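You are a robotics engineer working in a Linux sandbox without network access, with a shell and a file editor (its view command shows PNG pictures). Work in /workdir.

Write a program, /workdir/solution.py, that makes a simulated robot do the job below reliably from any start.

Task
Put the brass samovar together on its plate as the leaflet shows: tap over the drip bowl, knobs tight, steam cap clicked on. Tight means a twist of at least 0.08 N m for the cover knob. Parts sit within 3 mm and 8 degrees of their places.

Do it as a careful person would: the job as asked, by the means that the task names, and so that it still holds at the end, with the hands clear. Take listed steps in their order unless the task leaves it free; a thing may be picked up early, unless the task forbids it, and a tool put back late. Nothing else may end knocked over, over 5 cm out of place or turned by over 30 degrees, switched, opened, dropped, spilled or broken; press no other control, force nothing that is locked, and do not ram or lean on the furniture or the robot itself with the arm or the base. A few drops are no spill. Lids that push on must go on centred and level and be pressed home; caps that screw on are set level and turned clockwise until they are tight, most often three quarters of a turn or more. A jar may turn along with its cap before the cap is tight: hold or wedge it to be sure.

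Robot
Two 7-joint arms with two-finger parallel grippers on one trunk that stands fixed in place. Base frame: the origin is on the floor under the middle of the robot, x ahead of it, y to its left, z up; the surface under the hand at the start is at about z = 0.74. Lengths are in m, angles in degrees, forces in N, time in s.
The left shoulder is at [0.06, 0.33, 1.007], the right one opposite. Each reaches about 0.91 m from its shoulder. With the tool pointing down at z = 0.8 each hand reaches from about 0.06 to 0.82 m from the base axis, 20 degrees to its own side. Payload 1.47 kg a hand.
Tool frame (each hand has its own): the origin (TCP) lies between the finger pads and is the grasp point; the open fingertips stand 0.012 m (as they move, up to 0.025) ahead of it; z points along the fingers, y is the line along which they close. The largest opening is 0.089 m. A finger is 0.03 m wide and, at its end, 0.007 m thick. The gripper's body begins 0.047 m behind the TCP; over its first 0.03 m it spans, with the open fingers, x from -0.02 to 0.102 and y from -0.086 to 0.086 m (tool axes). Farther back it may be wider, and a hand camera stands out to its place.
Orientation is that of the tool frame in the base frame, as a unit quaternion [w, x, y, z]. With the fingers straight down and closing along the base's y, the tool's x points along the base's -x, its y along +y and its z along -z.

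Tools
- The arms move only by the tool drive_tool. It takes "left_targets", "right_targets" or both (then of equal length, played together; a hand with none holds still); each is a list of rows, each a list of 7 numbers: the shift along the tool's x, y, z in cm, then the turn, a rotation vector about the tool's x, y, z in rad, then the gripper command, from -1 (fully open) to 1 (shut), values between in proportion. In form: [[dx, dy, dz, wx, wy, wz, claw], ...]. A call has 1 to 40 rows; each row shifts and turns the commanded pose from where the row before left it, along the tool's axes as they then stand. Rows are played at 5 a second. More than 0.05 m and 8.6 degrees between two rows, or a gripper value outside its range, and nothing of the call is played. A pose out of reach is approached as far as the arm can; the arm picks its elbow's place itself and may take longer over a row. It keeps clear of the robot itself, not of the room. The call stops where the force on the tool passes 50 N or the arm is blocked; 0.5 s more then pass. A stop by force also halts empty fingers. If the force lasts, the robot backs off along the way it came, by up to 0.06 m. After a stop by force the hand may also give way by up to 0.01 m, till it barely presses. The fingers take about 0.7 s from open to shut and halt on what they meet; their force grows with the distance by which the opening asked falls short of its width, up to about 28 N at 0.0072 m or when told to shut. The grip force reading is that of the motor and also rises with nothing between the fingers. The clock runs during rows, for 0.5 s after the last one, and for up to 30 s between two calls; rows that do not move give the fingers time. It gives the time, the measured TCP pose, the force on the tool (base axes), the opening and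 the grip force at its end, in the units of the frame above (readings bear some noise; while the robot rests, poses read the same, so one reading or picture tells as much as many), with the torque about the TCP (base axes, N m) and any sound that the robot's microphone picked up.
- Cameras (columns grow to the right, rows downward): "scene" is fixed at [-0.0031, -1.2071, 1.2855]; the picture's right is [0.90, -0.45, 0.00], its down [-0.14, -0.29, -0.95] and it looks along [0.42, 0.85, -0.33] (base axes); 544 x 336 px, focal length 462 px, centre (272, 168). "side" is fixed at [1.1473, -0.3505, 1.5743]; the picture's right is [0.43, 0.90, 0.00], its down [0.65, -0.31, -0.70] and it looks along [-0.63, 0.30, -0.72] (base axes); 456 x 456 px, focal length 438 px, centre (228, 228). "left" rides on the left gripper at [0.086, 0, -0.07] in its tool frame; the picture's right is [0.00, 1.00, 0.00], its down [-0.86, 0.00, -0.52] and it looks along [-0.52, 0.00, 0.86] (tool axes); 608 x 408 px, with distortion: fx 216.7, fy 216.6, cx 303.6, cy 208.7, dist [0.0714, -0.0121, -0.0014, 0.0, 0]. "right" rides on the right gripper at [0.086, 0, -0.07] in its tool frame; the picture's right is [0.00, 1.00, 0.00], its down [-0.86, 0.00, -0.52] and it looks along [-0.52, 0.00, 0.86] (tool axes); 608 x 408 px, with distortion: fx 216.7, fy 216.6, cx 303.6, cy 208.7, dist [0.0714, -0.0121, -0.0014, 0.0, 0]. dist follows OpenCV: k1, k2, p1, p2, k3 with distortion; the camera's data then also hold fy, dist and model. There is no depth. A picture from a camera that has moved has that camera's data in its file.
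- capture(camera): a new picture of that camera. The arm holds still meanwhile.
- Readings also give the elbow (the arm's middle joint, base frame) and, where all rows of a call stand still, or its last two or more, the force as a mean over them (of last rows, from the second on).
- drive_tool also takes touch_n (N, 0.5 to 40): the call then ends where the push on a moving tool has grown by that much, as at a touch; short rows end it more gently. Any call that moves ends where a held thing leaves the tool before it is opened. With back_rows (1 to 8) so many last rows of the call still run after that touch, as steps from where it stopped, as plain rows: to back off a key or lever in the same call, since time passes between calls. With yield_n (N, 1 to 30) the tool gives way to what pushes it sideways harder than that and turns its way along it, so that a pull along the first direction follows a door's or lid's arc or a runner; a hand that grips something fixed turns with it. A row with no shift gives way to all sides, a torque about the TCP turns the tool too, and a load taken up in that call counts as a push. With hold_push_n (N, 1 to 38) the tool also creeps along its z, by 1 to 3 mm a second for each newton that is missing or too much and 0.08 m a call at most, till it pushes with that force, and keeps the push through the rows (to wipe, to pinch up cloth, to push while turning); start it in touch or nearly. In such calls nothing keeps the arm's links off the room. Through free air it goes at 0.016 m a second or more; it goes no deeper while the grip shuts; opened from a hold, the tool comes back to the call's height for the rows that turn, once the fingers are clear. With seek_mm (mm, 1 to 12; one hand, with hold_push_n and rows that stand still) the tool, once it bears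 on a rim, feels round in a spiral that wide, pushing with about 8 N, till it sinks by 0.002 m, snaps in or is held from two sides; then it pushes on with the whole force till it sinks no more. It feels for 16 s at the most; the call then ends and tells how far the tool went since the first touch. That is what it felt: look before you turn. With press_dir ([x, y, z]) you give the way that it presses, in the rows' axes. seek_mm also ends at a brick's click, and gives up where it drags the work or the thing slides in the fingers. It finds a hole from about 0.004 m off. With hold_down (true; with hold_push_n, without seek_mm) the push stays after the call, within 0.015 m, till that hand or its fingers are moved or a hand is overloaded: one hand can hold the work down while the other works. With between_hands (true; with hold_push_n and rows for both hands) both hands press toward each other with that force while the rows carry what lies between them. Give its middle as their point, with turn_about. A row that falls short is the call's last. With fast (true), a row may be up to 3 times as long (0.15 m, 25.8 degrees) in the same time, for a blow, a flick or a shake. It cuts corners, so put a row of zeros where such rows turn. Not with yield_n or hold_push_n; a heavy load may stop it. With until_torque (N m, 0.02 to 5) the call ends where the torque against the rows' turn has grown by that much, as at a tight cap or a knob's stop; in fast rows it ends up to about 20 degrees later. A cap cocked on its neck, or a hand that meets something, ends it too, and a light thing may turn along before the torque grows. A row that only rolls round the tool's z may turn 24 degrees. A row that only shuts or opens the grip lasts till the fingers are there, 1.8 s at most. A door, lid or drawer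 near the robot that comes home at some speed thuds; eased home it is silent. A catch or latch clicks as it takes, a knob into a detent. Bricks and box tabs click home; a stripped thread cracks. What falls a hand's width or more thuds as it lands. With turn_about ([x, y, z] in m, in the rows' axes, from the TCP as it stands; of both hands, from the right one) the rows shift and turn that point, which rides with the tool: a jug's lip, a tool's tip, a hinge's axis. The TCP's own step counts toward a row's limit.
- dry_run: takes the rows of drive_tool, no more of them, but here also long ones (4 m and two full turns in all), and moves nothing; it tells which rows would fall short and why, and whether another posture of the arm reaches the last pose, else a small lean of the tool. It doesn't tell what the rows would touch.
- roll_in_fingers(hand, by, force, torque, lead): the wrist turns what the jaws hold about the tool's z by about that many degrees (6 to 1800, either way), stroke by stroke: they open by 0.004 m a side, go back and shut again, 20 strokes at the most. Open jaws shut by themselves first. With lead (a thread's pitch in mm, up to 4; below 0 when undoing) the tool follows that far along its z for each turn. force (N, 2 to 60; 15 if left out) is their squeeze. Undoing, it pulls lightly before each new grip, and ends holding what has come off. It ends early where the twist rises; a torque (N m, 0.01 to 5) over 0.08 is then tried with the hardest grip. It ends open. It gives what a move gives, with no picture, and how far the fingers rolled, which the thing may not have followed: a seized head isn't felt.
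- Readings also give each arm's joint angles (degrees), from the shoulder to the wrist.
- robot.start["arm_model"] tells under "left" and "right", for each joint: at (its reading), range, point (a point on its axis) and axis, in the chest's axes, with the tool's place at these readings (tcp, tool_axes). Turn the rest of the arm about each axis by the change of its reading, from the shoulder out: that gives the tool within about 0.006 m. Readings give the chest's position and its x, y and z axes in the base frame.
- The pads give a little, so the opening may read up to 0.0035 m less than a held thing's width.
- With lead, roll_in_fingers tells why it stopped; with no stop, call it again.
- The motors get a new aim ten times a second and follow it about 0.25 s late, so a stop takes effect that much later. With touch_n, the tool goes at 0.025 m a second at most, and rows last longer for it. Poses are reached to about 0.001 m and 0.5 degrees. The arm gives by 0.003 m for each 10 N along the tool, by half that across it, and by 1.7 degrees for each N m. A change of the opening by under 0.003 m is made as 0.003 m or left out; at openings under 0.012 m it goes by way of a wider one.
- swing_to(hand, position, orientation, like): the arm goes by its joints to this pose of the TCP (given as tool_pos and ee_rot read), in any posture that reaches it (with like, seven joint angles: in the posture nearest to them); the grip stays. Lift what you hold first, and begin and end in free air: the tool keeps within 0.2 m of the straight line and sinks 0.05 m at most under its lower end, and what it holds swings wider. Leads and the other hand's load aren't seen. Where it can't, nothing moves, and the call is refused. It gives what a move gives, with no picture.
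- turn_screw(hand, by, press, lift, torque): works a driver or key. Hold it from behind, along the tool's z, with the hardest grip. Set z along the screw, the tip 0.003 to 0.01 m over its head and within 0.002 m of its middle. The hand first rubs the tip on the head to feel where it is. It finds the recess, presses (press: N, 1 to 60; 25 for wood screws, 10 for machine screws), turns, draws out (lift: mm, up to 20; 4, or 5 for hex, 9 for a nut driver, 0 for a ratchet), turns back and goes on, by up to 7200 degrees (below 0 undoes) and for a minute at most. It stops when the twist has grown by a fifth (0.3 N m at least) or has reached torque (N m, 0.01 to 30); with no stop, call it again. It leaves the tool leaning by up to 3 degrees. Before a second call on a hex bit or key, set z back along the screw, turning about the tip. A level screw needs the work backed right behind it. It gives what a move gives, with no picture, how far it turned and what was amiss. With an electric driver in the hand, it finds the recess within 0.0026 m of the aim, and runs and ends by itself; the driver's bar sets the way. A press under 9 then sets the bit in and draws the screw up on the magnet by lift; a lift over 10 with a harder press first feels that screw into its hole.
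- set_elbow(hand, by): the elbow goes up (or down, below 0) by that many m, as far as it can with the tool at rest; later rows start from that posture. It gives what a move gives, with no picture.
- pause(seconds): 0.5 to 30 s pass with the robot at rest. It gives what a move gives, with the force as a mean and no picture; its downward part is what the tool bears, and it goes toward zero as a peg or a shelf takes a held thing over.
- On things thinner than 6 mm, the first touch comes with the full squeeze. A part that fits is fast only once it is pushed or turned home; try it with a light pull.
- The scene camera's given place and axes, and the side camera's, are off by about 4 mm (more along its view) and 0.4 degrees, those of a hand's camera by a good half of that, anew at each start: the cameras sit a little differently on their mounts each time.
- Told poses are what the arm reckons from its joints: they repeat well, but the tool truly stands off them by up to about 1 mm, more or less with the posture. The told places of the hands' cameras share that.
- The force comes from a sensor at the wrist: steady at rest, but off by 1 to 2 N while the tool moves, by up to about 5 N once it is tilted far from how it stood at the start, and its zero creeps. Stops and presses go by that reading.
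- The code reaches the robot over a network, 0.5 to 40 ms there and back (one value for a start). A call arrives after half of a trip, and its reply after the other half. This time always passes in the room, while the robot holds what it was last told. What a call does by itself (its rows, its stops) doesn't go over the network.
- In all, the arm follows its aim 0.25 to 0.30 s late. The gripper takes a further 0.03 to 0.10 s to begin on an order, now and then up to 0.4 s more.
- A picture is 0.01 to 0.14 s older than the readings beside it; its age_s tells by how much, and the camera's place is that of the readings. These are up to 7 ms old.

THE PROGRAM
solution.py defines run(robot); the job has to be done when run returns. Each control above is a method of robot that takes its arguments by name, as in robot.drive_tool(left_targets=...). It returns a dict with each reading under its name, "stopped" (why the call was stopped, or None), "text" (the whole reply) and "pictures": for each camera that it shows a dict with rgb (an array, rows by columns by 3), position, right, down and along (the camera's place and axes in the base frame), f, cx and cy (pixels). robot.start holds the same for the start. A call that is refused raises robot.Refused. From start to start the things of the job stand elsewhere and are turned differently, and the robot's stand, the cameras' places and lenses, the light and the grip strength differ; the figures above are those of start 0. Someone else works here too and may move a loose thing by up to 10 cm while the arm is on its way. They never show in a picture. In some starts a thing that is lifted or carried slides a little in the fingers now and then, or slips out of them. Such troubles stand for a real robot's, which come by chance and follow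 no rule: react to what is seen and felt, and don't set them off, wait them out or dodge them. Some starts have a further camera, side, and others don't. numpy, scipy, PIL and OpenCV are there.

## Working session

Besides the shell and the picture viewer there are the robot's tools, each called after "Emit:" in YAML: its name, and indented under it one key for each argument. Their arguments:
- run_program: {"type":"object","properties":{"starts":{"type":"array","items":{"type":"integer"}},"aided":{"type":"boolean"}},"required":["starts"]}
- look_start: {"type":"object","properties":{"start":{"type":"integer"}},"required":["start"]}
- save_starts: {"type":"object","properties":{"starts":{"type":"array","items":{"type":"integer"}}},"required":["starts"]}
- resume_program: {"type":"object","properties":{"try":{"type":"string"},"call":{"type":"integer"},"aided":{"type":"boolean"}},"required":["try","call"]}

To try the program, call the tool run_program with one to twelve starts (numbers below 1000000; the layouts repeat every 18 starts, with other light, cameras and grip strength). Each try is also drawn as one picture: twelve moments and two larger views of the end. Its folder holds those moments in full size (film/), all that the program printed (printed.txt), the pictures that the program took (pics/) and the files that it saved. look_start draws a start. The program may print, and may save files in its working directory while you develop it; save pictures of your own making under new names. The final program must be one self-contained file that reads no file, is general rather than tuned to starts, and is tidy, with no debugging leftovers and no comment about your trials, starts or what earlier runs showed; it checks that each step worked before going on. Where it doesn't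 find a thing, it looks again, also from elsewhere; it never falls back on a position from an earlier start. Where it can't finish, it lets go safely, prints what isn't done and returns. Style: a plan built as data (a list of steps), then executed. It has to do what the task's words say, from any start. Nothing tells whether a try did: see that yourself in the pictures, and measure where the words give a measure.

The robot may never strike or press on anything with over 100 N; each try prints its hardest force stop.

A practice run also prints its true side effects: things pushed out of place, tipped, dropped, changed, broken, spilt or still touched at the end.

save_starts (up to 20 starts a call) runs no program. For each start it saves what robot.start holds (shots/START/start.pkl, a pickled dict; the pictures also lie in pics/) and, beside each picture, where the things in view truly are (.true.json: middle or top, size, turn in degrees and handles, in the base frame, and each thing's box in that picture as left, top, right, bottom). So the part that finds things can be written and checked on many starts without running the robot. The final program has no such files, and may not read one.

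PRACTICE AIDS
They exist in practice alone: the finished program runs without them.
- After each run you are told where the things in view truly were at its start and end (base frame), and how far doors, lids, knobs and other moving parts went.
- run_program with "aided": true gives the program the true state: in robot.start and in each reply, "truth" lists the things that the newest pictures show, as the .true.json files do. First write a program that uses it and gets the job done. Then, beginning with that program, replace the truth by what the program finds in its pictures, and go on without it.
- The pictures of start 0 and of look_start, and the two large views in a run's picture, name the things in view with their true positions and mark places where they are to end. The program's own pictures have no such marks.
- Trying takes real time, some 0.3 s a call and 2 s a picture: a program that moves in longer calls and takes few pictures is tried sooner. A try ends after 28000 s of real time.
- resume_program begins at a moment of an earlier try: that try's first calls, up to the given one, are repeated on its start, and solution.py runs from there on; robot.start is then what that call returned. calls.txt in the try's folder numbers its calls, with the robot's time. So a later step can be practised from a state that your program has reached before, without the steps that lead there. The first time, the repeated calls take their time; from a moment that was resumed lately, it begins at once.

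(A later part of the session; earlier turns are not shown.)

```bash
cd /workdir; cat src/k_mover* src/j_plan*
```

```text
# ---------------------------------------------------------------- moving one part

SHADOW = 0.11
NUDGES = np.array([(0, 0, 0), (0, 0, 0), (1, 0, 0), (-1, 0, 0), (0, 1, 0), (0, -1, 0)]) * MM


def nearest_alike(kind, at, wanted):
    """Of the poses in which a part looks as it does at at, the one nearest to wanted."""
    relative = inverse(at) @ wanted
    angle = np.degrees(np.arctan2(relative[1, 0] - relative[0, 1], relative[0, 0] + relative[1, 1]))
    return at @ turn(Z, angle - wrap(angle, 360 / kind.turns) if kind.turns else angle)


class Mover(Bench):
    """Takes parts and lowers them into seats. seated: the things in their seats; tried: the holds used so far."""

    def __init__(self, robot):
        super().__init__(robot)
        self.seated = {'board': self.board, 'plate': self.plate}
        self.tried = []

    def goal(self, seat):
        at = self.seated[seat.base].at @ seat.at
        if seat.guide:
            guide = self.seated[seat.guide]
            at = shift((apply(guide.at, Z * guide.kind.shape.high[2]) - at[:3, 3]) * (1, 1, 0)) @ at
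        return at

    def riders(self, name):
        """The parts that sit on this one beside its axis."""
        return [self.seated[other] for other, seat in SEATS.items()
                if other in self.seated and seat.base == name and seat.at[:2, 3].any()]

    def follow(self, name, views, scope):
        """Keep track of a part in its seat that may have turned by so much, and of its riders."""
        if self.seated[name].kind.body:
            spin_about_axis(self.seated[name], views, self.room.known(), scope, self.riders(name))

    # ---- choosing a way

    def staleness(self, way):
        """What it costs that this hold is like one that has been tried."""
        tool = way.at @ way.grip
        return sum(3 for arm, old in self.tried if arm is way.arm and distance(old, tool) < 0.02 and angle_between(old, tool) < 25)

    def transfers(self, thing, seat):
        goal = self.goal(seat)
        rise = max(0.04, seat.lift * MM) if np.linalg.norm((thing.at - goal)[:2, 3]) < 0.06 else 0.04
        found = transfers(self.arms, thing, rise, shift(Z * seat.short * MM) @ goal, (seat.lift - seat.short) * MM)
        for way in found:
            way.cost += self.staleness(way)
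        return sorted(found, key=lambda way: way.cost)

    def free_spots(self, thing):
        """Places on the board (its frame) with much room round them and in easy reach."""
        radius = thing.kind.shape.radius
        grid = np.array(list(product(np.arange(-0.14, 0.15, 0.02), np.arange(-0.38, 0.39, 0.02), [0])))
        grid = grid[(abs(grid[:, 0]) < 0.15 - radius / 2) & (abs(grid[:, 1]) > SHADOW + 0.02)]
        places = apply(self.board.at, grid)
        others = np.concatenate([apply(t.at, t.kind.skin) for t in self.room.known(thing)])
        others = others[others[:, 2] > places[0, 2] + 0.002]
        room = (cdist(places[:, :2], others[:, :2]) - 0.3 * np.minimum(others[:, 2] - places[0, 2], 0.2)).min(1) - radius
        score = 25 * np.minimum(room, 0.08) - 3 * abs(places[:, 0] - 0.5) - 2 * abs(abs(places[:, 1]) - 0.2)
        score -= np.linalg.norm(places - thing.middle, axis=1)
        spots = []
        while len(spots) < 3 and np.any(room > 0):
            spots.append(grid[np.argmax(np.where(room > 0, score, -np.inf))])
            room[np.linalg.norm(grid - spots[-1], axis=1) < 0.12] = 0
        return spots

    def lay_bys(self, thing, spot, rest):
        """Seats on the board at this spot for a thing in this rest, turned in every way."""
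        rest = rest @ shift(-thing.kind.shape.middle)
        rest = shift(spot - Z * apply(rest, thing.kind.skin)[:, 2].min()) @ rest
        upright = tilt_of(rest) < 1
        yaws = range(0, 360, 360 if upright and not thing.kind.turns else 30)
        return [Seat(thing.kind.name, 'board', turn(Z, yaw, spot) @ rest, 0, 30, short=0 if upright else 2) for yaw in yaws]

    def rests(self, thing):
        """The sure ways for a thing to lie, then leans from which it may topple into one, the most upright first."""
        sure = [turn(Y, tilt) for tilt in LAYS.get(thing.kind.name, (0,))]
        now, axis = pose(thing.at[:3, :3]), rotation_vector(align(thing.at[:3, 2], Z))
        return sure, [turn(axis, tilt_of(now) - tilt) @ now for tilt in (*range(30, int(tilt_of(now)) - 20, 15), tilt_of(now))]

    def plan(self, thing, seat):
        """Where to take a thing next, to its seat (if any) or to a lay-by on the way, and the transfers that lead there."""
        ways = seat and self.transfers(thing, seat)
        if ways:
            return seat, ways
        spots, (sure, leaning), dead_ends = self.free_spots(thing), self.rests(thing), []
        for spot, rest in product(spots, sure):
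            found = []
            for stop in self.lay_bys(thing, spot, rest):
                ways = self.transfers(thing, stop)
                onward = self.transfers(Thing(thing.name, thing.kind, self.goal(stop)), seat) if ways and seat else ways
                if onward:
                    found.append((ways[0].cost + onward[0].cost - 2 * np.log(len(onward)), stop, ways))
                elif ways and tilt_of(rest) < tilt_of(thing.at) - 20:
                    dead_ends.append((stop, ways))
            if found:
                return min(found, key=lambda entry: entry[0])[1:]
        if dead_ends:
            return dead_ends[0]
        for rest, spot in product(leaning, spots[:2]):
            found = [(stop, self.transfers(thing, stop)) for stop in self.lay_bys(thing, spot, rest)]
            if any(ways for _, ways in found):
                return min(found, key=lambda entry: entry[1][0].cost if entry[1] else np.inf)
        raise Setback(f'no way to take the {thing.name}')

    # ---- taking

    def come_near(self, thing, ways):
        """Bring the open hand of the best of these ways close to the thing; the way that it took."""
        arm, hold = ways[0].arm, ways[0].hold
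        ways = [way for way in ways if way.arm is arm and way.hold is hold][:60]
        arm.set_gap(hold.gap)
        number = arm.reach_any(np.array([way.back for way in ways]), np.array([2 * way.cost for way in ways]), 0.0005)
        way = ways[number or 0]
        self.tried.append((arm, way.at @ way.grip))
        if number is None:
            raise Setback(f'no free way to the {thing.name}')
        return way

    def close_in(self, thing, way):
        """Feel the last stretch forward until the thing lies between the fingers."""
        arm, tool = way.arm, nearest_alike(thing.kind, thing.at, way.at) @ way.grip
        arm.move(tool @ shift(0, 0, -way.hold.depths[0] * MM - 0.015))
        arm.glide(tool, 0.005, touch_n=4)
        if distance(arm.tool, tool) > 0.003:
            raise Setback(f'the fingers met something on their way to the {thing.name}')

    def take(self, thing, ways, views):
        self.park(ways[0].arm.other)
        way = self.come_near(thing, ways)
        arm, views = way.arm, [*views, way.arm.view()]
        refine(thing, views, self.room)
        if self.appraise(thing, views[-1:]) < 0.25:
            raise Setback(f'the {thing.name} is not where it was')
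        thing.at = nearest_alike(thing.kind, thing.at, way.at)
        self.close_in(thing, way)
        arm.grip(way.hold.width * MM)
        arm.load, arm.held_at = thing, arm.gap
        arm.in_hand = inverse(way.held) @ way.grip @ inverse(arm.tool) @ thing.at
        arm.in_hand[1, 3] = inverse(way.held)[1, 3]
        arm.move(shift(Z * way.rise) @ arm.aim, 0.01)
        return way

    # ---- placing

    def bring(self, arm, seat):
        """Carry the load to above its seat, turned so that the hand can lower it."""
        thing, grip = arm.load, inverse(arm.in_hand)
        ats = self.goal(seat) @ thing.kind.symmetries
        least = np.min([self.room.hand_room(shift(Z * height * MM) @ ats @ grip, arm.gap + 0.006, [thing])
                        for height in np.linspace(seat.short + seat.proud, seat.lift, 4)], 0)
        good = least > np.clip(least.max() - 0.0005, -0.001, 0.001)
        roomy = np.zeros(good.sum(), int), shift(Z * seat.short * MM) @ ats[good], np.clip(least[good], 0.0005, 0.005)
        found = stations(arm, thing, grip[None], roomy, (seat.lift - seat.short) * MM)
        self.park(arm.other)
        if arm.reach_any(found.lifted, found.cost, 0.001) is None:
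            raise Setback(f'no free way to bring the {thing.name}')

    def sight(self, arm, seat, views):
        """Fit the load, which may have slid in the fingers, and what it is to go on; how well both are borne out."""
        base = self.seated[seat.guide or seat.base]
        thing, others, expected = arm.load, self.room.known(), arm.load.at
        lever = thing.middle - apply(arm.tool, Z * (fingertip(arm.gap) - 0.007))
        firm, slid = (belief(place, angle, arm.tool[:3, :3], lever)
                      for place, angle in ((0.0004, (1.5, 1.5, 2)), ((0.003, 0.0006, 0.003), (3, 8, 3))))
        moved = Thing(thing.name, thing.kind, expected)
        fit({thing: firm}, views, others)
        if track(moved, slid, views, others) > likeness(thing, views, others) + 0.03:
            thing.at, firm = moved.at, slid
        self.follow(seat.guide or seat.base, views, 5)
        stands = {} if base in (self.board, self.plate) else {base: belief((0.0015, 0.0015, 0.0005), (0.3, 0.3, 1))}
        fit({thing: firm, **stands}, views, others, (5, 3, 2, 2), expected)
        arm.in_hand = inverse(arm.tool) @ thing.at
        return likeness(thing, views, others), 1 if base is self.board else borne_out(base, views, others)

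    def target(self, arm, seat, height):
        """The tool pose that holds the load this high (mm) over its seat."""
        return shift(Z * height * MM) @ nearest_alike(arm.load.kind, self.goal(seat), arm.load.at) @ inverse(arm.in_hand)

    def make_room(self, arm, tools):
        """Park the other arm if it is in the way of these tool poses; whether it could stay."""
        bodies = np.array([arm.body(joints) for joints in (arm.joints, *arm.postures(tools))])
        if ball_clearance(bodies[..., :3], bodies[0, :, 3], arm.other.body()).min() > 0.012:
            return True
        self.park(arm.other)
        return False

    def line_up(self, arm, seat, eyes):
        """Hold the load straight over its seat as both cameras see it, the other one from elsewhere than these eyes;
        whether that camera still watches."""
        thing, watching = arm.load, False
        for _ in range(4):
            if watching:
                seen = arm.other.view()
            else:
                seen = seat.base != 'board' and arm.other.look_at(
                    thing.marks(0.02), 0.11 + thing.kind.shape.radius, (20, 8, 35, 50, 65), [arm.tool @ MOUNT, *eyes], [thing])
            own = arm.view()
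            if min(self.sight(arm, seat, [own, seen] if seen else [own])) < 0.2 and seat.base != 'board':
                raise Setback(f'the {thing.name} or its seat is not where it was')
            hover, low = (self.target(arm, seat, height) for height in (seat.lift, seat.short + seat.proud))
            way = np.r_[arm.line(arm.tool, hover, 0.02), arm.line(hover, low, 0.02)]
            if len(arm.postures(way)) < len(way) or self.room.hand_room(way, arm.gap + 0.003, [thing]).min() < -0.001:
                self.bring(arm, seat)
                watching = False
                continue
            close = np.linalg.norm((hover @ arm.in_hand - thing.at)[:2, 3]) < 0.003 and angle_between(arm.tool, hover) < 2.5
            watching = self.make_room(arm, np.r_[way, [low @ shift(0, 0, -BACK)]] if close else way[:1]) and bool(seen)
            arm.move(hover, 0.005)
            if close:
                eyes += [seen.eye] if seen and not eyes else []
                return watching
        raise Setback(f'the {thing.name} could not be lined up')

    def lower(self, arm, seat, nudge):
        """Let the load down until it bears; whether that is in its seat."""
        hover, near, end = (shift(nudge) @ self.target(arm, seat, height)
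                            for height in (seat.lift, seat.depth + 3, seat.short or seat.proud - 5))
        slack = np.clip(seat.depth / 2, 2.3, 3)

        def excess():
            return (arm.load.at - self.goal(seat))[2, 3] / MM - seat.short - seat.proud

        if nudge.any():
            arm.move(hover)
        free = arm.support()
        stopped = arm.drive(np.r_[arm.line(hover, near, 0.005), arm.line(near, end, 0.002)], touch_n=3)
        for _ in range(12 * bool(stopped and seat.push)):
            if excess() < 1 or arm.reading('wrist_force')[2] - free > seat.push or arm.wriggle_down():
                break
        if not seat.short:
            arm.unload()
        if -slack - seat.proud < excess() < slack or seat.base == 'board':
            return True
        if seat.proud:
            # A knob or cap that has caught would take the cover up with it.
            low = arm.aim
            arm.move(shift(Z * 0.006) @ low)
            if arm.support() < free - 0.8:
                arm.move(low)
                return True
        arm.move(hover, 0.008)
        return False

    def place(self, arm, seat):
        """Put the load into a seat, still holding it; whether the other camera watches."""
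        self.bring(arm, seat)
        eyes = []
        for nudge in NUDGES:
            watching = self.line_up(arm, seat, eyes)
            if self.lower(arm, seat, nudge):
                return watching
        raise Setback(f'the {arm.load.name} would not go in')

    def let_go(self, arm, gap):
        arm.load = None
        arm.set_gap(gap)
        arm.move(arm.aim @ shift(0, 0, -BACK))

    # ---- after a setback

    def put_aside(self, arm):
        """Set the load down on the board in any way that the hand allows."""
        thing = arm.load
        self.back_off(arm)
        for rest, spot in product(sum(self.rests(thing), []), self.free_spots(thing)):
            for stop in self.lay_bys(thing, spot, rest):
                with suppress(Setback):
                    self.place(arm, stop)
                    self.let_go(arm, min(arm.gap + 0.01, OPEN))
                if arm.load is None:
                    return

    def back_off(self, arm):
        """Move the hand away from whatever it is close to, by the freer of two ways."""
        if arm.load is None and arm.claw == 1 and arm.gap > 0.002:
            arm.set_gap(arm.gap + 0.006)
        if arm.clearance(arm.joints[None])[0] < 0.01:
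            ways = [arm.line(arm.aim, end, 0.005) for end in (arm.aim @ shift(0, 0, -BACK), shift(Z * BACK) @ arm.aim)]
            ways = [way[:len(arm.postures(way))] for way in ways]
            arm.drive(max(ways, key=lambda way: np.sum(arm.clearance(arm.postures(way)) + 0.2) if len(way) else 0), touch_n=6)

    def withdraw(self):
        """Empty both hands and take them out of the way."""
        for arm in sorted(self.arms, key=lambda arm: arm.load is not None):
            with suppress(Exception):
                if arm.load is not None:
                    self.put_aside(arm)
                self.back_off(arm)
        for arm in (*self.arms, self.arms[0]):
            with suppress(Setback):
                self.park(arm)
# ---------------------------------------------------------------- the plan

@dataclass(eq=False)
class Seat:
    """Where a part goes. at: its pose on the base. In millimetres: depth, how far it sinks in; lift, from how high
    it comes; short, how far above the seat it is let go; proud, how far above it stays until pressed or turned.
    push: the force (N) with which it may be helped in; guide: what it has to go over, if not the base."""
    part: str
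    base: str
    at: np.ndarray
    depth: float
    lift: float
    short: float = 0
    proud: float = 0
    push: float = 0
    guide: str = None


SEATS = {
    'foot': Seat('foot', 'plate', placed(0, 0, 3.6), 4.5, 20, push=9),
    'drip bowl': Seat('bowl', 'plate', placed(-110, 0, 3.6), 4.5, 20, push=7),
    'tank': Seat('tank', 'foot', placed(0, 0, 38), 12, 28, push=8),
    'tap lever': Seat('lever', 'tank', placed(-89, 0, 40.5), 18, 32, short=5),
    'left handle': Seat('handle', 'tank', placed(0, 65.5, 88.4) @ turn(Z, 90), 17.6, 32),
    'right handle': Seat('handle', 'tank', placed(0, -65.5, 88.4) @ turn(Z, -90), 17.6, 32),
    'fire tube': Seat('tube', 'tank', placed(0, 0, 22), 11.5, 118, push=7),
    'cover': Seat('cover', 'tank', placed(0, 0, 120), 5, 54, push=7, guide='fire tube'),
    'steam cap': Seat('cap', 'cover', placed(-43.3, 0, 10.6), 6.7, 20, proud=1.6, push=6),
    'left knob': Seat('knob', 'cover', placed(0, 46.5, 9.4), 11, 24, proud=4.9, push=6),
    'right knob': Seat('knob', 'cover', placed(0, -46.5, 9.4), 11, 24, proud=4.9, push=6),
    'crown': Seat('crown', 'fire tube', placed(0, 0, 128), 12, 26, push=6),
    'teapot': Seat('pot', 'crown', placed(0, 0, 26), 10, 24, push=6),
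    'teapot top': Seat('lid', 'teapot', placed(0, 0, 61), 7, 20, push=4)}

# Each step is a method of the Fitter and its arguments.
PLAN = [('survey',), ('clear',),
        ('put', 'foot'), ('put', 'drip bowl'),
        ('put', 'tank'),
        ('put', 'tap lever'), ('put', 'left handle'), ('put', 'right handle'),
        ('put', 'fire tube'),
        ('put', 'cover'),
        ('put', 'steam cap'), ('click', 'steam cap'),
        ('put', 'left knob'), ('put', 'right knob'), ('tighten', 'left knob'), ('tighten', 'right knob'),
        ('put', 'crown'),
        ('put', 'teapot'),
        ('put', 'teapot top'),
        ('inspect',)]

TRIES = 6
PITCH = 0.8 * MM
TURNS = 8
TIGHT = 0.08
```

```bash
cd /workdir; cat src/h_holds* src/i_survey*
```

```text
# ---------------------------------------------------------------- ways to take hold of a part

@dataclass(eq=False)
class Hold:
    """The pads on two sides of a centre in the part, closing along across (millimetres and degrees).
    depths: from the fingertips back to the centre; offsets: from the pads' middle line to the centre;
    leans: of the tool about across, 0 being from above; azimuths: turns of all this about the part's z;
    skews: by how much the closing pads may have to square the part up. A hold that costs over 3 is a last resort,
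    and a frail one bears the part only while it stays tilted as it lies."""
    centre: tuple
    width: float
    depths: tuple
    leans: range = range(-90, 91, 15)
    offsets: tuple = (0,)
    azimuths: range = (0,)
    skews: tuple = (0,)
    across: tuple = (0, 1, 0)
    play: float = 5
    cost: float = 0
    frail: bool = False

    @property
    def gap(self):
        return min((self.width + 2 * self.play) * MM, OPEN)

    @cache
    def grips(self, kind):
        """Where the part has room between the open fingers: the tool's poses in the part's frame
        before and after they close, and the costs."""
        found, centre = [], np.array(self.centre) * MM
        sides, down = (1, -1) if kind.turns == 1 or self.across[2] else (1,), -X if self.across[2] else -Z
        for azimuth, lean, side, depth, offset, skew in product(self.azimuths, self.leans, sides, self.depths,
                                                                self.offsets, self.skews):
            pads = turn(Z, azimuth) @ frame(side * np.array(self.across), apply(turn(self.across, lean), down), centre)
            back = shift(-offset * MM, 0, depth * MM - fingertip(self.width * MM))
            cost = self.cost + (wrap(lean) / 45) ** 2 + abs(depth - self.depths[0]) / 6 + (offset / 10) ** 2 + abs(skew) / 10
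            found.append((pads @ turn(X, skew) @ back, pads @ back, cost))
        tools, held, costs = map(np.array, zip(*found))
        hand = hand_balls(round(self.gap, 3))
        clear = (kind.shape.distance(apply_each(tools, hand[:, :3])) - hand[:, 3]).min(1) > 0.0008
        return tools[clear], held[clear], costs[clear]


HALF_ROUND, ROUND = range(0, 180, 15), range(0, 360, 15)
HOLDS = {
    'foot': [Hold((0, 0, 49), 54, (12,), play=7)],
    'bowl': [Hold((0, 0, 27), 72, (10, 6), play=7)],
    'tank': [Hold((0, 57.4, 125), 5, (28, 17), range(-10, 11, 10), azimuths=ROUND, play=7),
             Hold((0, 57.4, 115), 5, (14,), (-45, -35, -25, 25, 35, 45), azimuths=ROUND, play=7, cost=4),
             Hold((0, 66, 95.7), 23, (5,), (-90,), azimuths=(0, 180), across=(1, 0, 0), play=3.5, cost=4, frail=True)],
    'handle': [Hold((20.7, 0, 26.6), 50, (7, 4.5, 2.5), range(-180, 180, 5), (0, -6, 6, -11, 11), play=4),
               Hold((0, 0, 15), 15.4, (6, 2), range(-180, 180, 10), (0, -5, 5, -10, 10), play=3.5, cost=4),
               Hold((0, 0, 5), 15.4, (6, 3), range(120, 241, 10), (0, -6, 6, -11, 11), play=3.5, cost=4),
               Hold((0, 0, 15), 15.4, (4,), range(-180, 180, 15), (0, -8, 8), skews=(-25, -15, 15, 25), play=7, cost=4)],
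    'lever': [Hold((0, 0, 39), 5.4, (3, 0, -2), offsets=(0, -8, 8), across=(1, 0, 0), play=3.5),
              Hold((0, 0, 33), 29.2, (5, 3), offsets=(0, -8, 8), play=4, cost=5)],
    'tube': [Hold((0, 0, height), 40, (12,), range(-135, 136, 15), cost=cost)
             for height, cost in ((118, 0), (130, 1), (85, 2), (55, 4))],
    'cover': [Hold((0, 0, 18), 49.4, (5.5, 3, 0), range(-30, 31, 10), (0, -8, 8), HALF_ROUND)],
    'cap': [Hold((0, 0, 10), 17, (6, 3), offsets=(0, -5, 5, -9, 9), play=4),
            Hold((0, 0, 8), 17, (4, 2), range(-180, 180, 15), (-9, 9, -13, 13), play=2.5, cost=4),
            Hold((0, 0, 10.5), 21, (5, 3), (0,), (0, -6, 6, -11, 11), across=(0, 0, 1), play=3, cost=4)],
    'knob': [Hold((0, 0, 21), 21, (8, 5, 2), offsets=(0, -5, 5, -9, 9), play=4),
             Hold((0, 0, 21), 21, (4, 2), range(-180, 180, 15), (-9, 9, -13, 13), play=2.5, cost=4),
             Hold((0, 0, 6), 12.6, (4, 2), range(-180, 180, 15), (-10, 10, -13, 13), play=2.5, cost=4),
             Hold((0, 0, 15), 30, (6, 3), (0,), (0, -6, 6, -11, 11), across=(0, 0, 1), play=3, cost=4)],
    'crown': [Hold((0, 0, 29.5), 60, (9, 5), play=6)],
    'pot': [Hold((0, 0, 63.5), 51.2, (4, 1), range(-30, 31, 10), (0, -8, 8), HALF_ROUND),
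            Hold((0, 0, 34), 82.6, (8,), range(-75, 76, 15), azimuths=(-30, -15, 0, 15, 30), across=(1, 0, 0), cost=2)],
    'lid': [Hold((0, 0, 25), 14.6, (7, 4), offsets=(0, -7, 7)), Hold((0, 0, 8.5), 48, (5, 2), cost=2)]}

# The leans about its y in which a part is set down to be taken anew, where that is not just upright.
LAYS = {'foot': (0, 113), 'handle': (43,), 'lever': (85,), 'tube': (0, 90), 'cap': (0, 90), 'knob': (0, 90)}

BACK = 0.05


@dataclass
class Stations:
    """Places where one arm can take or leave a part: for each the grip's number, the part's pose, the postures
    there, drawn back from the part and lifted with it, and a cost."""
    grip: np.ndarray
    at: np.ndarray
    joints: np.ndarray
    back: np.ndarray
    lifted: np.ndarray
    cost: np.ndarray


def roomy_grips(room, thing, at, grips, hold, lift):
    """The grips that leave room to come in open, to close and to lift: numbers, part poses, clearances."""
    if not thing.kind.turns and 1 < tilt_of(at) < 179:
        at = frame(np.cross(Z, at[:3, 2]), at[:3, 2], at[:3, 3])
    ats = at @ thing.kind.symmetries
    numbers, ats = np.repeat(np.arange(len(grips)), len(ats)), np.tile(ats, (len(grips), 1, 1))
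    hand = hand_balls(round(hold.gap, 3))
    above = ((ats @ grips[numbers])[:, 2] @ np.c_[hand[:, :3], np.ones(len(hand))].T - hand[:, 3]).min(1, initial=9) > room.table
    numbers, ats, least = numbers[above], ats[above], np.full(above.sum(), 0.005)
    closed = [(hold.width * MM, 0, height) for height in np.linspace(0, lift, 4)]
    for gap, back, height in closed + [(hold.gap, back, 0) for back in (0, 0.012, 0.03, BACK)]:
        tools = shift(Z * height) @ ats @ grips[numbers] @ shift(0, 0, -back)
        least = np.minimum(least, room.hand_room(tools, gap, [thing]))
        numbers, ats, least = (values[least > 0.0009] for values in (numbers, ats, least))
    return numbers, ats, least


def stations(arm, thing, grips, roomy, lift):
    """Those of the roomy grips at which this arm keeps clear and moves well, while the other one rests."""
    numbers, ats, least = roomy
    tools = ats @ grips[numbers]
    near = np.flatnonzero(np.linalg.norm(tools[:, :3, 3] - 0.2 * tools[:, :3, 2] - arm.shoulder, axis=1) < 0.8)
    if not len(near):
        return Stations(near, np.zeros((0, 4, 4)), *np.zeros((3, 0, 7)), near)
    joints, which = arm.chain.solve(tools[near], 3)
    which = near[which]
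    back, good = arm.chain.follow(joints, tools[which] @ shift(0, 0, -BACK))
    lifted, liftable = arm.chain.follow(joints, shift(Z * lift) @ tools[which])
    good &= liftable & (np.maximum(abs(back - joints), abs(lifted - joints)).max(1, initial=0) < 35)
    resting = arm.other.body(arm.other.rest)
    for postures in (joints, back):
        good[good] = arm.limb_clearance(postures[good], resting, [thing]) > 0.015
    which = which[good]
    return Stations(numbers[which], ats[which], joints[good], back[good], lifted[good],
                    arm.chain.strain(joints[good]) + 0.003 / least[which])


@dataclass
class Transfer:
    """How one arm takes a part so that it can leave it as wanted."""
    cost: float
    arm: Arm
    hold: Hold
    grip: np.ndarray
    at: np.ndarray
    back: np.ndarray
    held: np.ndarray = None
    rise: float = 0


def transfers(arms, thing, rise, goal, lift):
    """Ways to take a thing, raise it by rise, and lower it by lift to the goal pose; the cheapest first."""
    found = []
    for hold in HOLDS[thing.kind.name]:
        if found and hold.cost > 3 or hold.frail and (tilt_of(thing.at) < 25 or thing.at[2, :3] @ goal[2, :3] < 0.99):
            continue
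        grips, held, costs = hold.grips(thing.kind)
        taking = roomy_grips(arms[0].room, thing, thing.at, grips, hold, rise)
        usable = np.unique(taking[0])
        numbers, ats, least = roomy_grips(arms[0].room, thing, goal, held[usable], hold, lift)
        leaving = usable[numbers], ats, least
        for arm in arms:
            takes = stations(arm, thing, grips, [values[np.isin(taking[0], leaving[0])] for values in taking], rise)
            leaves = stations(arm, thing, held, [values[np.isin(leaving[0], takes.grip)] for values in leaving], lift)
            for number in np.unique(leaves.grip):
                i, j = np.flatnonzero(takes.grip == number), np.flatnonzero(leaves.grip == number)
                onward = cdist(takes.lifted[i], leaves.lifted[j], 'cityblock', w=JOINT_EFFORT) + leaves.cost[j]
                total = costs[number] + takes.cost[i] + onward.min(1) + arm.effort(takes.back[i]) / 2
                found += [Transfer(total[k], arm, hold, grips[number], takes.at[i[k]], takes.back[i[k]], held[number], rise)
                          for k in np.argsort(total)[:3]]
    return sorted(found, key=lambda transfer: transfer.cost)


# ---- pressing the cap, and turning a knob while the other hand steadies the cover

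PRESS = Hold((0, 0, 21), 0, (-1.5,), (0, -10, 10), play=0), Hold((0, 0, 11), 17, (4,), offsets=(0, -5, 5), play=4)
TWIST = Hold((0, 0, 23), 21, (5,), (0, -15, 15, -30, 30, -45, 45, -60, 60), play=2)
STEADY = {name: Hold((0, 0, height), width, (5,), (-90, -75, -60, 60, 75, 90), (0, -5, 5, -9, 9), play=4)
          for name, height, width in (('knob', 21, 21), ('cap', 11, 17))}
NOTCH = 15


def holds_in_place(arm, thing, hold):
    """The ways for an arm to take hold of a thing that stays where it is, and the postures at the thing."""
    grips, _, costs = hold.grips(thing.kind)
    found = stations(arm, thing, grips, roomy_grips(arm.room, thing, thing.at, grips, hold, 0), 0)
    costs = costs[found.grip] + found.cost
    order = np.argsort(costs)
    return [Transfer(costs[k], arm, hold, grips[found.grip[k]], found.at[k], found.back[k]) for k in order], found.joints[order]


def longest_stroke(arm, knob):
    """The best clockwise swing of this hand round an upright knob: its first hold, and its postures a NOTCH apart."""
    ways, joints = holds_in_place(arm, knob, TWIST)
    if not ways:
        return None, joints
    tools, resting = np.array([way.at @ way.grip for way in ways]), arm.other.body(arm.other.rest)
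    trails, lengths, live = [joints], np.zeros(len(ways)), np.arange(len(ways))
    for count in range(1, 22):
        turned = turn(Z, -NOTCH * count, knob.middle) @ tools[live]
        joints, good = arm.chain.follow(trails[-1][live], turned)
        good &= (arm.room.hand_room(turned, TWIST.gap, [knob]) > 0.0005) & (abs(joints - trails[-1][live]).max(1, initial=0) < 30)
        good[good] = arm.limb_clearance(joints[good], resting, [knob]) > 0.012
        trails.append(trails[-1].copy())
        trails[-1][live], live = joints, live[good]
        lengths[live] += 1
    best = np.argmin([way.cost + 150 / (length + 0.1) for way, length in zip(ways, lengths)])
    return ways[best], np.array(trails)[:int(lengths[best]) + 1, best]


def twists(arm, knob, anchors):
    """Ways for this arm to turn a knob in strokes while the other one holds one of the anchors:
    the cost, this arm's hold, the stroke's angle, the anchor, and the other arm's hold."""
    def sparse(body):
        return body[(body[:, 3] > 0.005) | (np.arange(len(body)) % 5 == 0)]

    first, postures = longest_stroke(arm, knob)
    if len(postures) < 5:
        return []
    sweep, found = np.array([sparse(arm.body(joints)) for joints in postures]), []
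    for anchor in anchors:
        ways, joints = holds_in_place(arm.other, anchor, STEADY[anchor.kind.name])
        for way, posture in list(zip(ways, joints))[:300]:
            others = np.r_[sparse(arm.other.body(posture)), sparse(arm.other.body(way.back))]
            blocked = np.flatnonzero(np.r_[True, ball_clearance(sweep[..., :3], sweep[0, :, 3], others) < 0.018, True])
            start, length = blocked[np.diff(blocked).argmax()], np.diff(blocked).max() - 2
            if length > 3:
                found.append((first.cost + way.cost + 150 / length, start, length, anchor, way))
    chosen = []
    for cost, start, length, anchor, way in sorted(found, key=lambda entry: entry[0])[:40]:
        at = turn(Z, -NOTCH * start, knob.middle) @ first.at
        back = arm.chain.follow(postures[start][None], (at @ first.grip @ shift(0, 0, -BACK))[None])[0][0]
        chosen.append((cost, Transfer(cost, arm, TWIST, first.grip, at, back), NOTCH * length, anchor, way))
    return chosen
# ---------------------------------------------------------------- knowing where things are

# The parts in the order in which they are looked for: the big ones first.
LOOSE = ('tank', 'pot', 'tube', 'cover', 'foot', 'bowl', 'crown', 'lid', 'handle', 'handle', 'lever', 'knob', 'knob', 'cap')

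# Where the cameras go for the survey, from the board's middle: eye x, target x, y to the arm's side, height.
SURVEY = ((-0.13, -0.09, 0.37, 0.3), (-0.13, -0.09, 0.12, 0.3), (-0.02, 0.07, 0.12, 0.3), (0.04, 0.22, 0.12, 0.34),
          (0.04, 0.22, 0.37, 0.34), (-0.02, 0.07, 0.37, 0.3))


class Bench:
    """Both arms, the room, and the means to find things in it."""

    def __init__(self, robot):
        self.link, self.room = Link(robot), Room()
        self.arms = left, right = [Arm(self.link, self.room, side) for side in ('left', 'right')]
        left.other, right.other = right, left
        self.board, self.leaflet, self.plate = (Thing(name, KINDS[name]) for name in ('board', 'leaflet', 'plate'))
        self.loose = [Thing(f'{name} {LOOSE[:k].count(name) + 1}', KINDS[name]) for k, name in enumerate(LOOSE)]
        self.room.things = [self.board, self.leaflet, self.plate, *self.loose]

    def point(self, arm, eye, target):
        """Bring the arm's camera to eye, looking at target; whether that could be done."""
        rolls = np.array([0, 10, -10, 25, -25, 50, -50])
        joints, which = arm.chain.solve(np.array([arm.aimed(eye, target, apply(turn(Z, roll), X)) for roll in rolls]), 10)
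        return arm.reach_any(joints, abs(rolls[which]) / 10) is not None

    def park(self, arm):
        """Bring an arm to its rest; the other one goes first if it is in the way and has nothing to do."""
        if not arm.retire() and not (arm.other.claw < 1 and arm.other.retire() and arm.retire()):
            raise Setback(f'no free way for the {arm.side} arm to its rest')

    def find_plate(self, views):
        plate = Thing('plate', self.plate.kind)
        if search_fixture(plate, views, (0.36, -0.22, self.room.table + 0.012), (0.8, 0.26), (-8, 0, 8), self.room.known(plate)) < 0.3:
            raise Setback('the plate was not found')
        self.plate.at = plate.at

    def set_up(self):
        """Raise the arms, calibrate their cameras, and find the plate, the board and the leaflet."""
        views = []
        for arm in self.arms[::-1]:
            pictures = [self.link.robot.start['pictures'][arm.side]]
            if self.point(arm, (0.36, 0.3 * arm.outward, 1.2), (0.55, 0.2 * arm.outward, 0.75)):
                pictures.append(arm.picture())
            arm.camera.mount = calibrate_mount(pictures)
            views += [arm.view(picture) for picture in pictures[1:]]
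        self.find_plate(views)
        self.board.at = self.plate.at @ shift(-0.05, 0, 0)
        fit({self.board: belief((0.005, 0.005, 0.0003), (0.02, 0.02, 1))}, views, (), (8, 5, 3, 2))
        middle = self.board.at[:3, 3]
        self.room.counter = middle[1] + 0.61
        for view in views:
            wood = apply(self.board.at, np.array(list(product(np.linspace(-0.16, 0.16, 12), np.linspace(-0.4, 0.4, 30), [0]))))
            view.camera.wood = np.median(sample(view.rgb, view.project(wood[view.sees(wood)])), 0)
        search_fixture(self.leaflet, views, middle + (0.24, -0.35, -0.012), middle + (0.42, -0.16, 0), range(-15, 16, 5))
        return views

    def sweep(self, raised=0):
        """Views of the whole work place; the arms end at rest."""
        views, middle = [], self.board.at[:3, 3]
        for arm in self.arms[::-1]:
            for eye, target, side, height in SURVEY:
                y = side * arm.outward
                if self.point(arm, middle + (eye, y - raised * arm.outward, height + raised), middle + (target, y, 0)):
                    views.append(arm.view())
            self.park(arm)
        return views

    def bounds(self):
        return self.board.at[:3, 3] + (-0.26, -0.58, -0.012), self.board.at[:3, 3] + (0.42, 0.57, 0)

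    def nearer_arm(self, place):
        return min(self.arms, key=lambda arm: np.linalg.norm(arm.shoulder - place))

    def look(self, arm, points, reach, elevations, unlike=(), through=()):
        """A view of these points by this arm's camera, else by the other one's, while the other arm rests."""
        for arm in (arm, arm.other):
            self.park(arm.other)
            view = arm.look_at(points, reach, elevations, [view.eye for view in unlike], through)
            if view is not None:
                return [view]
        return []

    def look_around(self, place):
        """Views of the surface round a place from three sides."""
        points, views = np.array([*place[:2], self.room.table + 0.02]) + 0.1 * COMPASS[::7] * (1, 1, 0), []
        for _ in range(3):
            views += self.look(self.nearer_arm(place), points, 0.28, (58, 45, 75), views)
        return views

    def appraise(self, thing, views):
        return merit(thing, views, self.room, close=True)

    def examine(self, thing, arm=None):
        """Look closely at a loose thing and fit it anew: whether it is there, and the views."""
        views, radius = [], thing.kind.core.shape.radius
        for needed, hopeless in ((0.65, 0.3), (0.53, 0.37), (0.44, 0.44)):
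            views += self.look(arm or self.nearer_arm(thing.middle), thing.marks(), 0.13 + 1.2 * thing.kind.shape.radius,
                               (50, 35, 65, 80), views, [thing])
            if not views:
                break
            refine(thing, views, self.room)
            sure = self.appraise(thing, views)
            if sure < 0.65:
                rival = Thing(thing.name, thing.kind, identify(thing, views, [thing.middle], self.room, 0.012 + radius / 2)[1])
                thing.at = self.way_round(rival, thing.at) if self.appraise(rival, views) > sure else thing.at
                sure = self.appraise(thing, views)
            if sure > needed:
                return True, views
            if sure < hopeless:
                break
        return False, views

    def way_round(self, thing, before):
        """The thing's pose; the tube, whose ends look alike, keeps as its top the end that was or is up or outermost."""
        if thing.kind.name != 'tube':
            return thing.at
        top = 3 * Z + (unit(thing.middle - self.board.middle) if before is None else before[:3, 2])
        return thing.at if thing.at[:3, 2] @ top > 0 else thing.at @ turn(X, 180, thing.kind.shape.middle)

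    def hunt(self, thing, views, low, high):
        """Examine the likeliest places for a lost thing; the close views that bear it out, or None."""
        views = list(views)
        for _ in range(3):
            sure, thing.at = search(thing, views, self.room, low, high)
            if sure < 0.25:
                break
            thing.at = self.way_round(thing, thing.last)
            there, close = self.examine(thing)
            if there:
                return close
            views += close
        thing.at = None
        return None

    def find(self, thing):
        """Look for a lost thing near where it was last, then everywhere; close views of it."""
        low, high = self.bounds()
        close = None
        if thing.last is not None:
            place, reach = apply(thing.last, thing.kind.shape.middle), np.array([0.17, 0.17, 1])
            close = self.hunt(thing, self.look_around(place), np.maximum(low, place - reach), np.minimum(high, place + reach))
        for raised in (0, 0.07):
            close = close or self.hunt(thing, self.sweep(raised), low, high)
        if not close:
            self.room.missing.add(thing)
            raise Setback(f'the {thing.name} was not found')
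        self.room.missing.discard(thing)
        return close

    def survey(self):
        """Find all the parts."""
        views = self.set_up() + self.sweep()
        for thing in self.loose:
            sure, thing.at = search(thing, views, self.room, *self.bounds())
            thing.at = self.way_round(thing, None) if sure > 0.55 else None
        for thing in self.loose:
            if thing.at is None:
                self.hunt(thing, views, *self.bounds())
```

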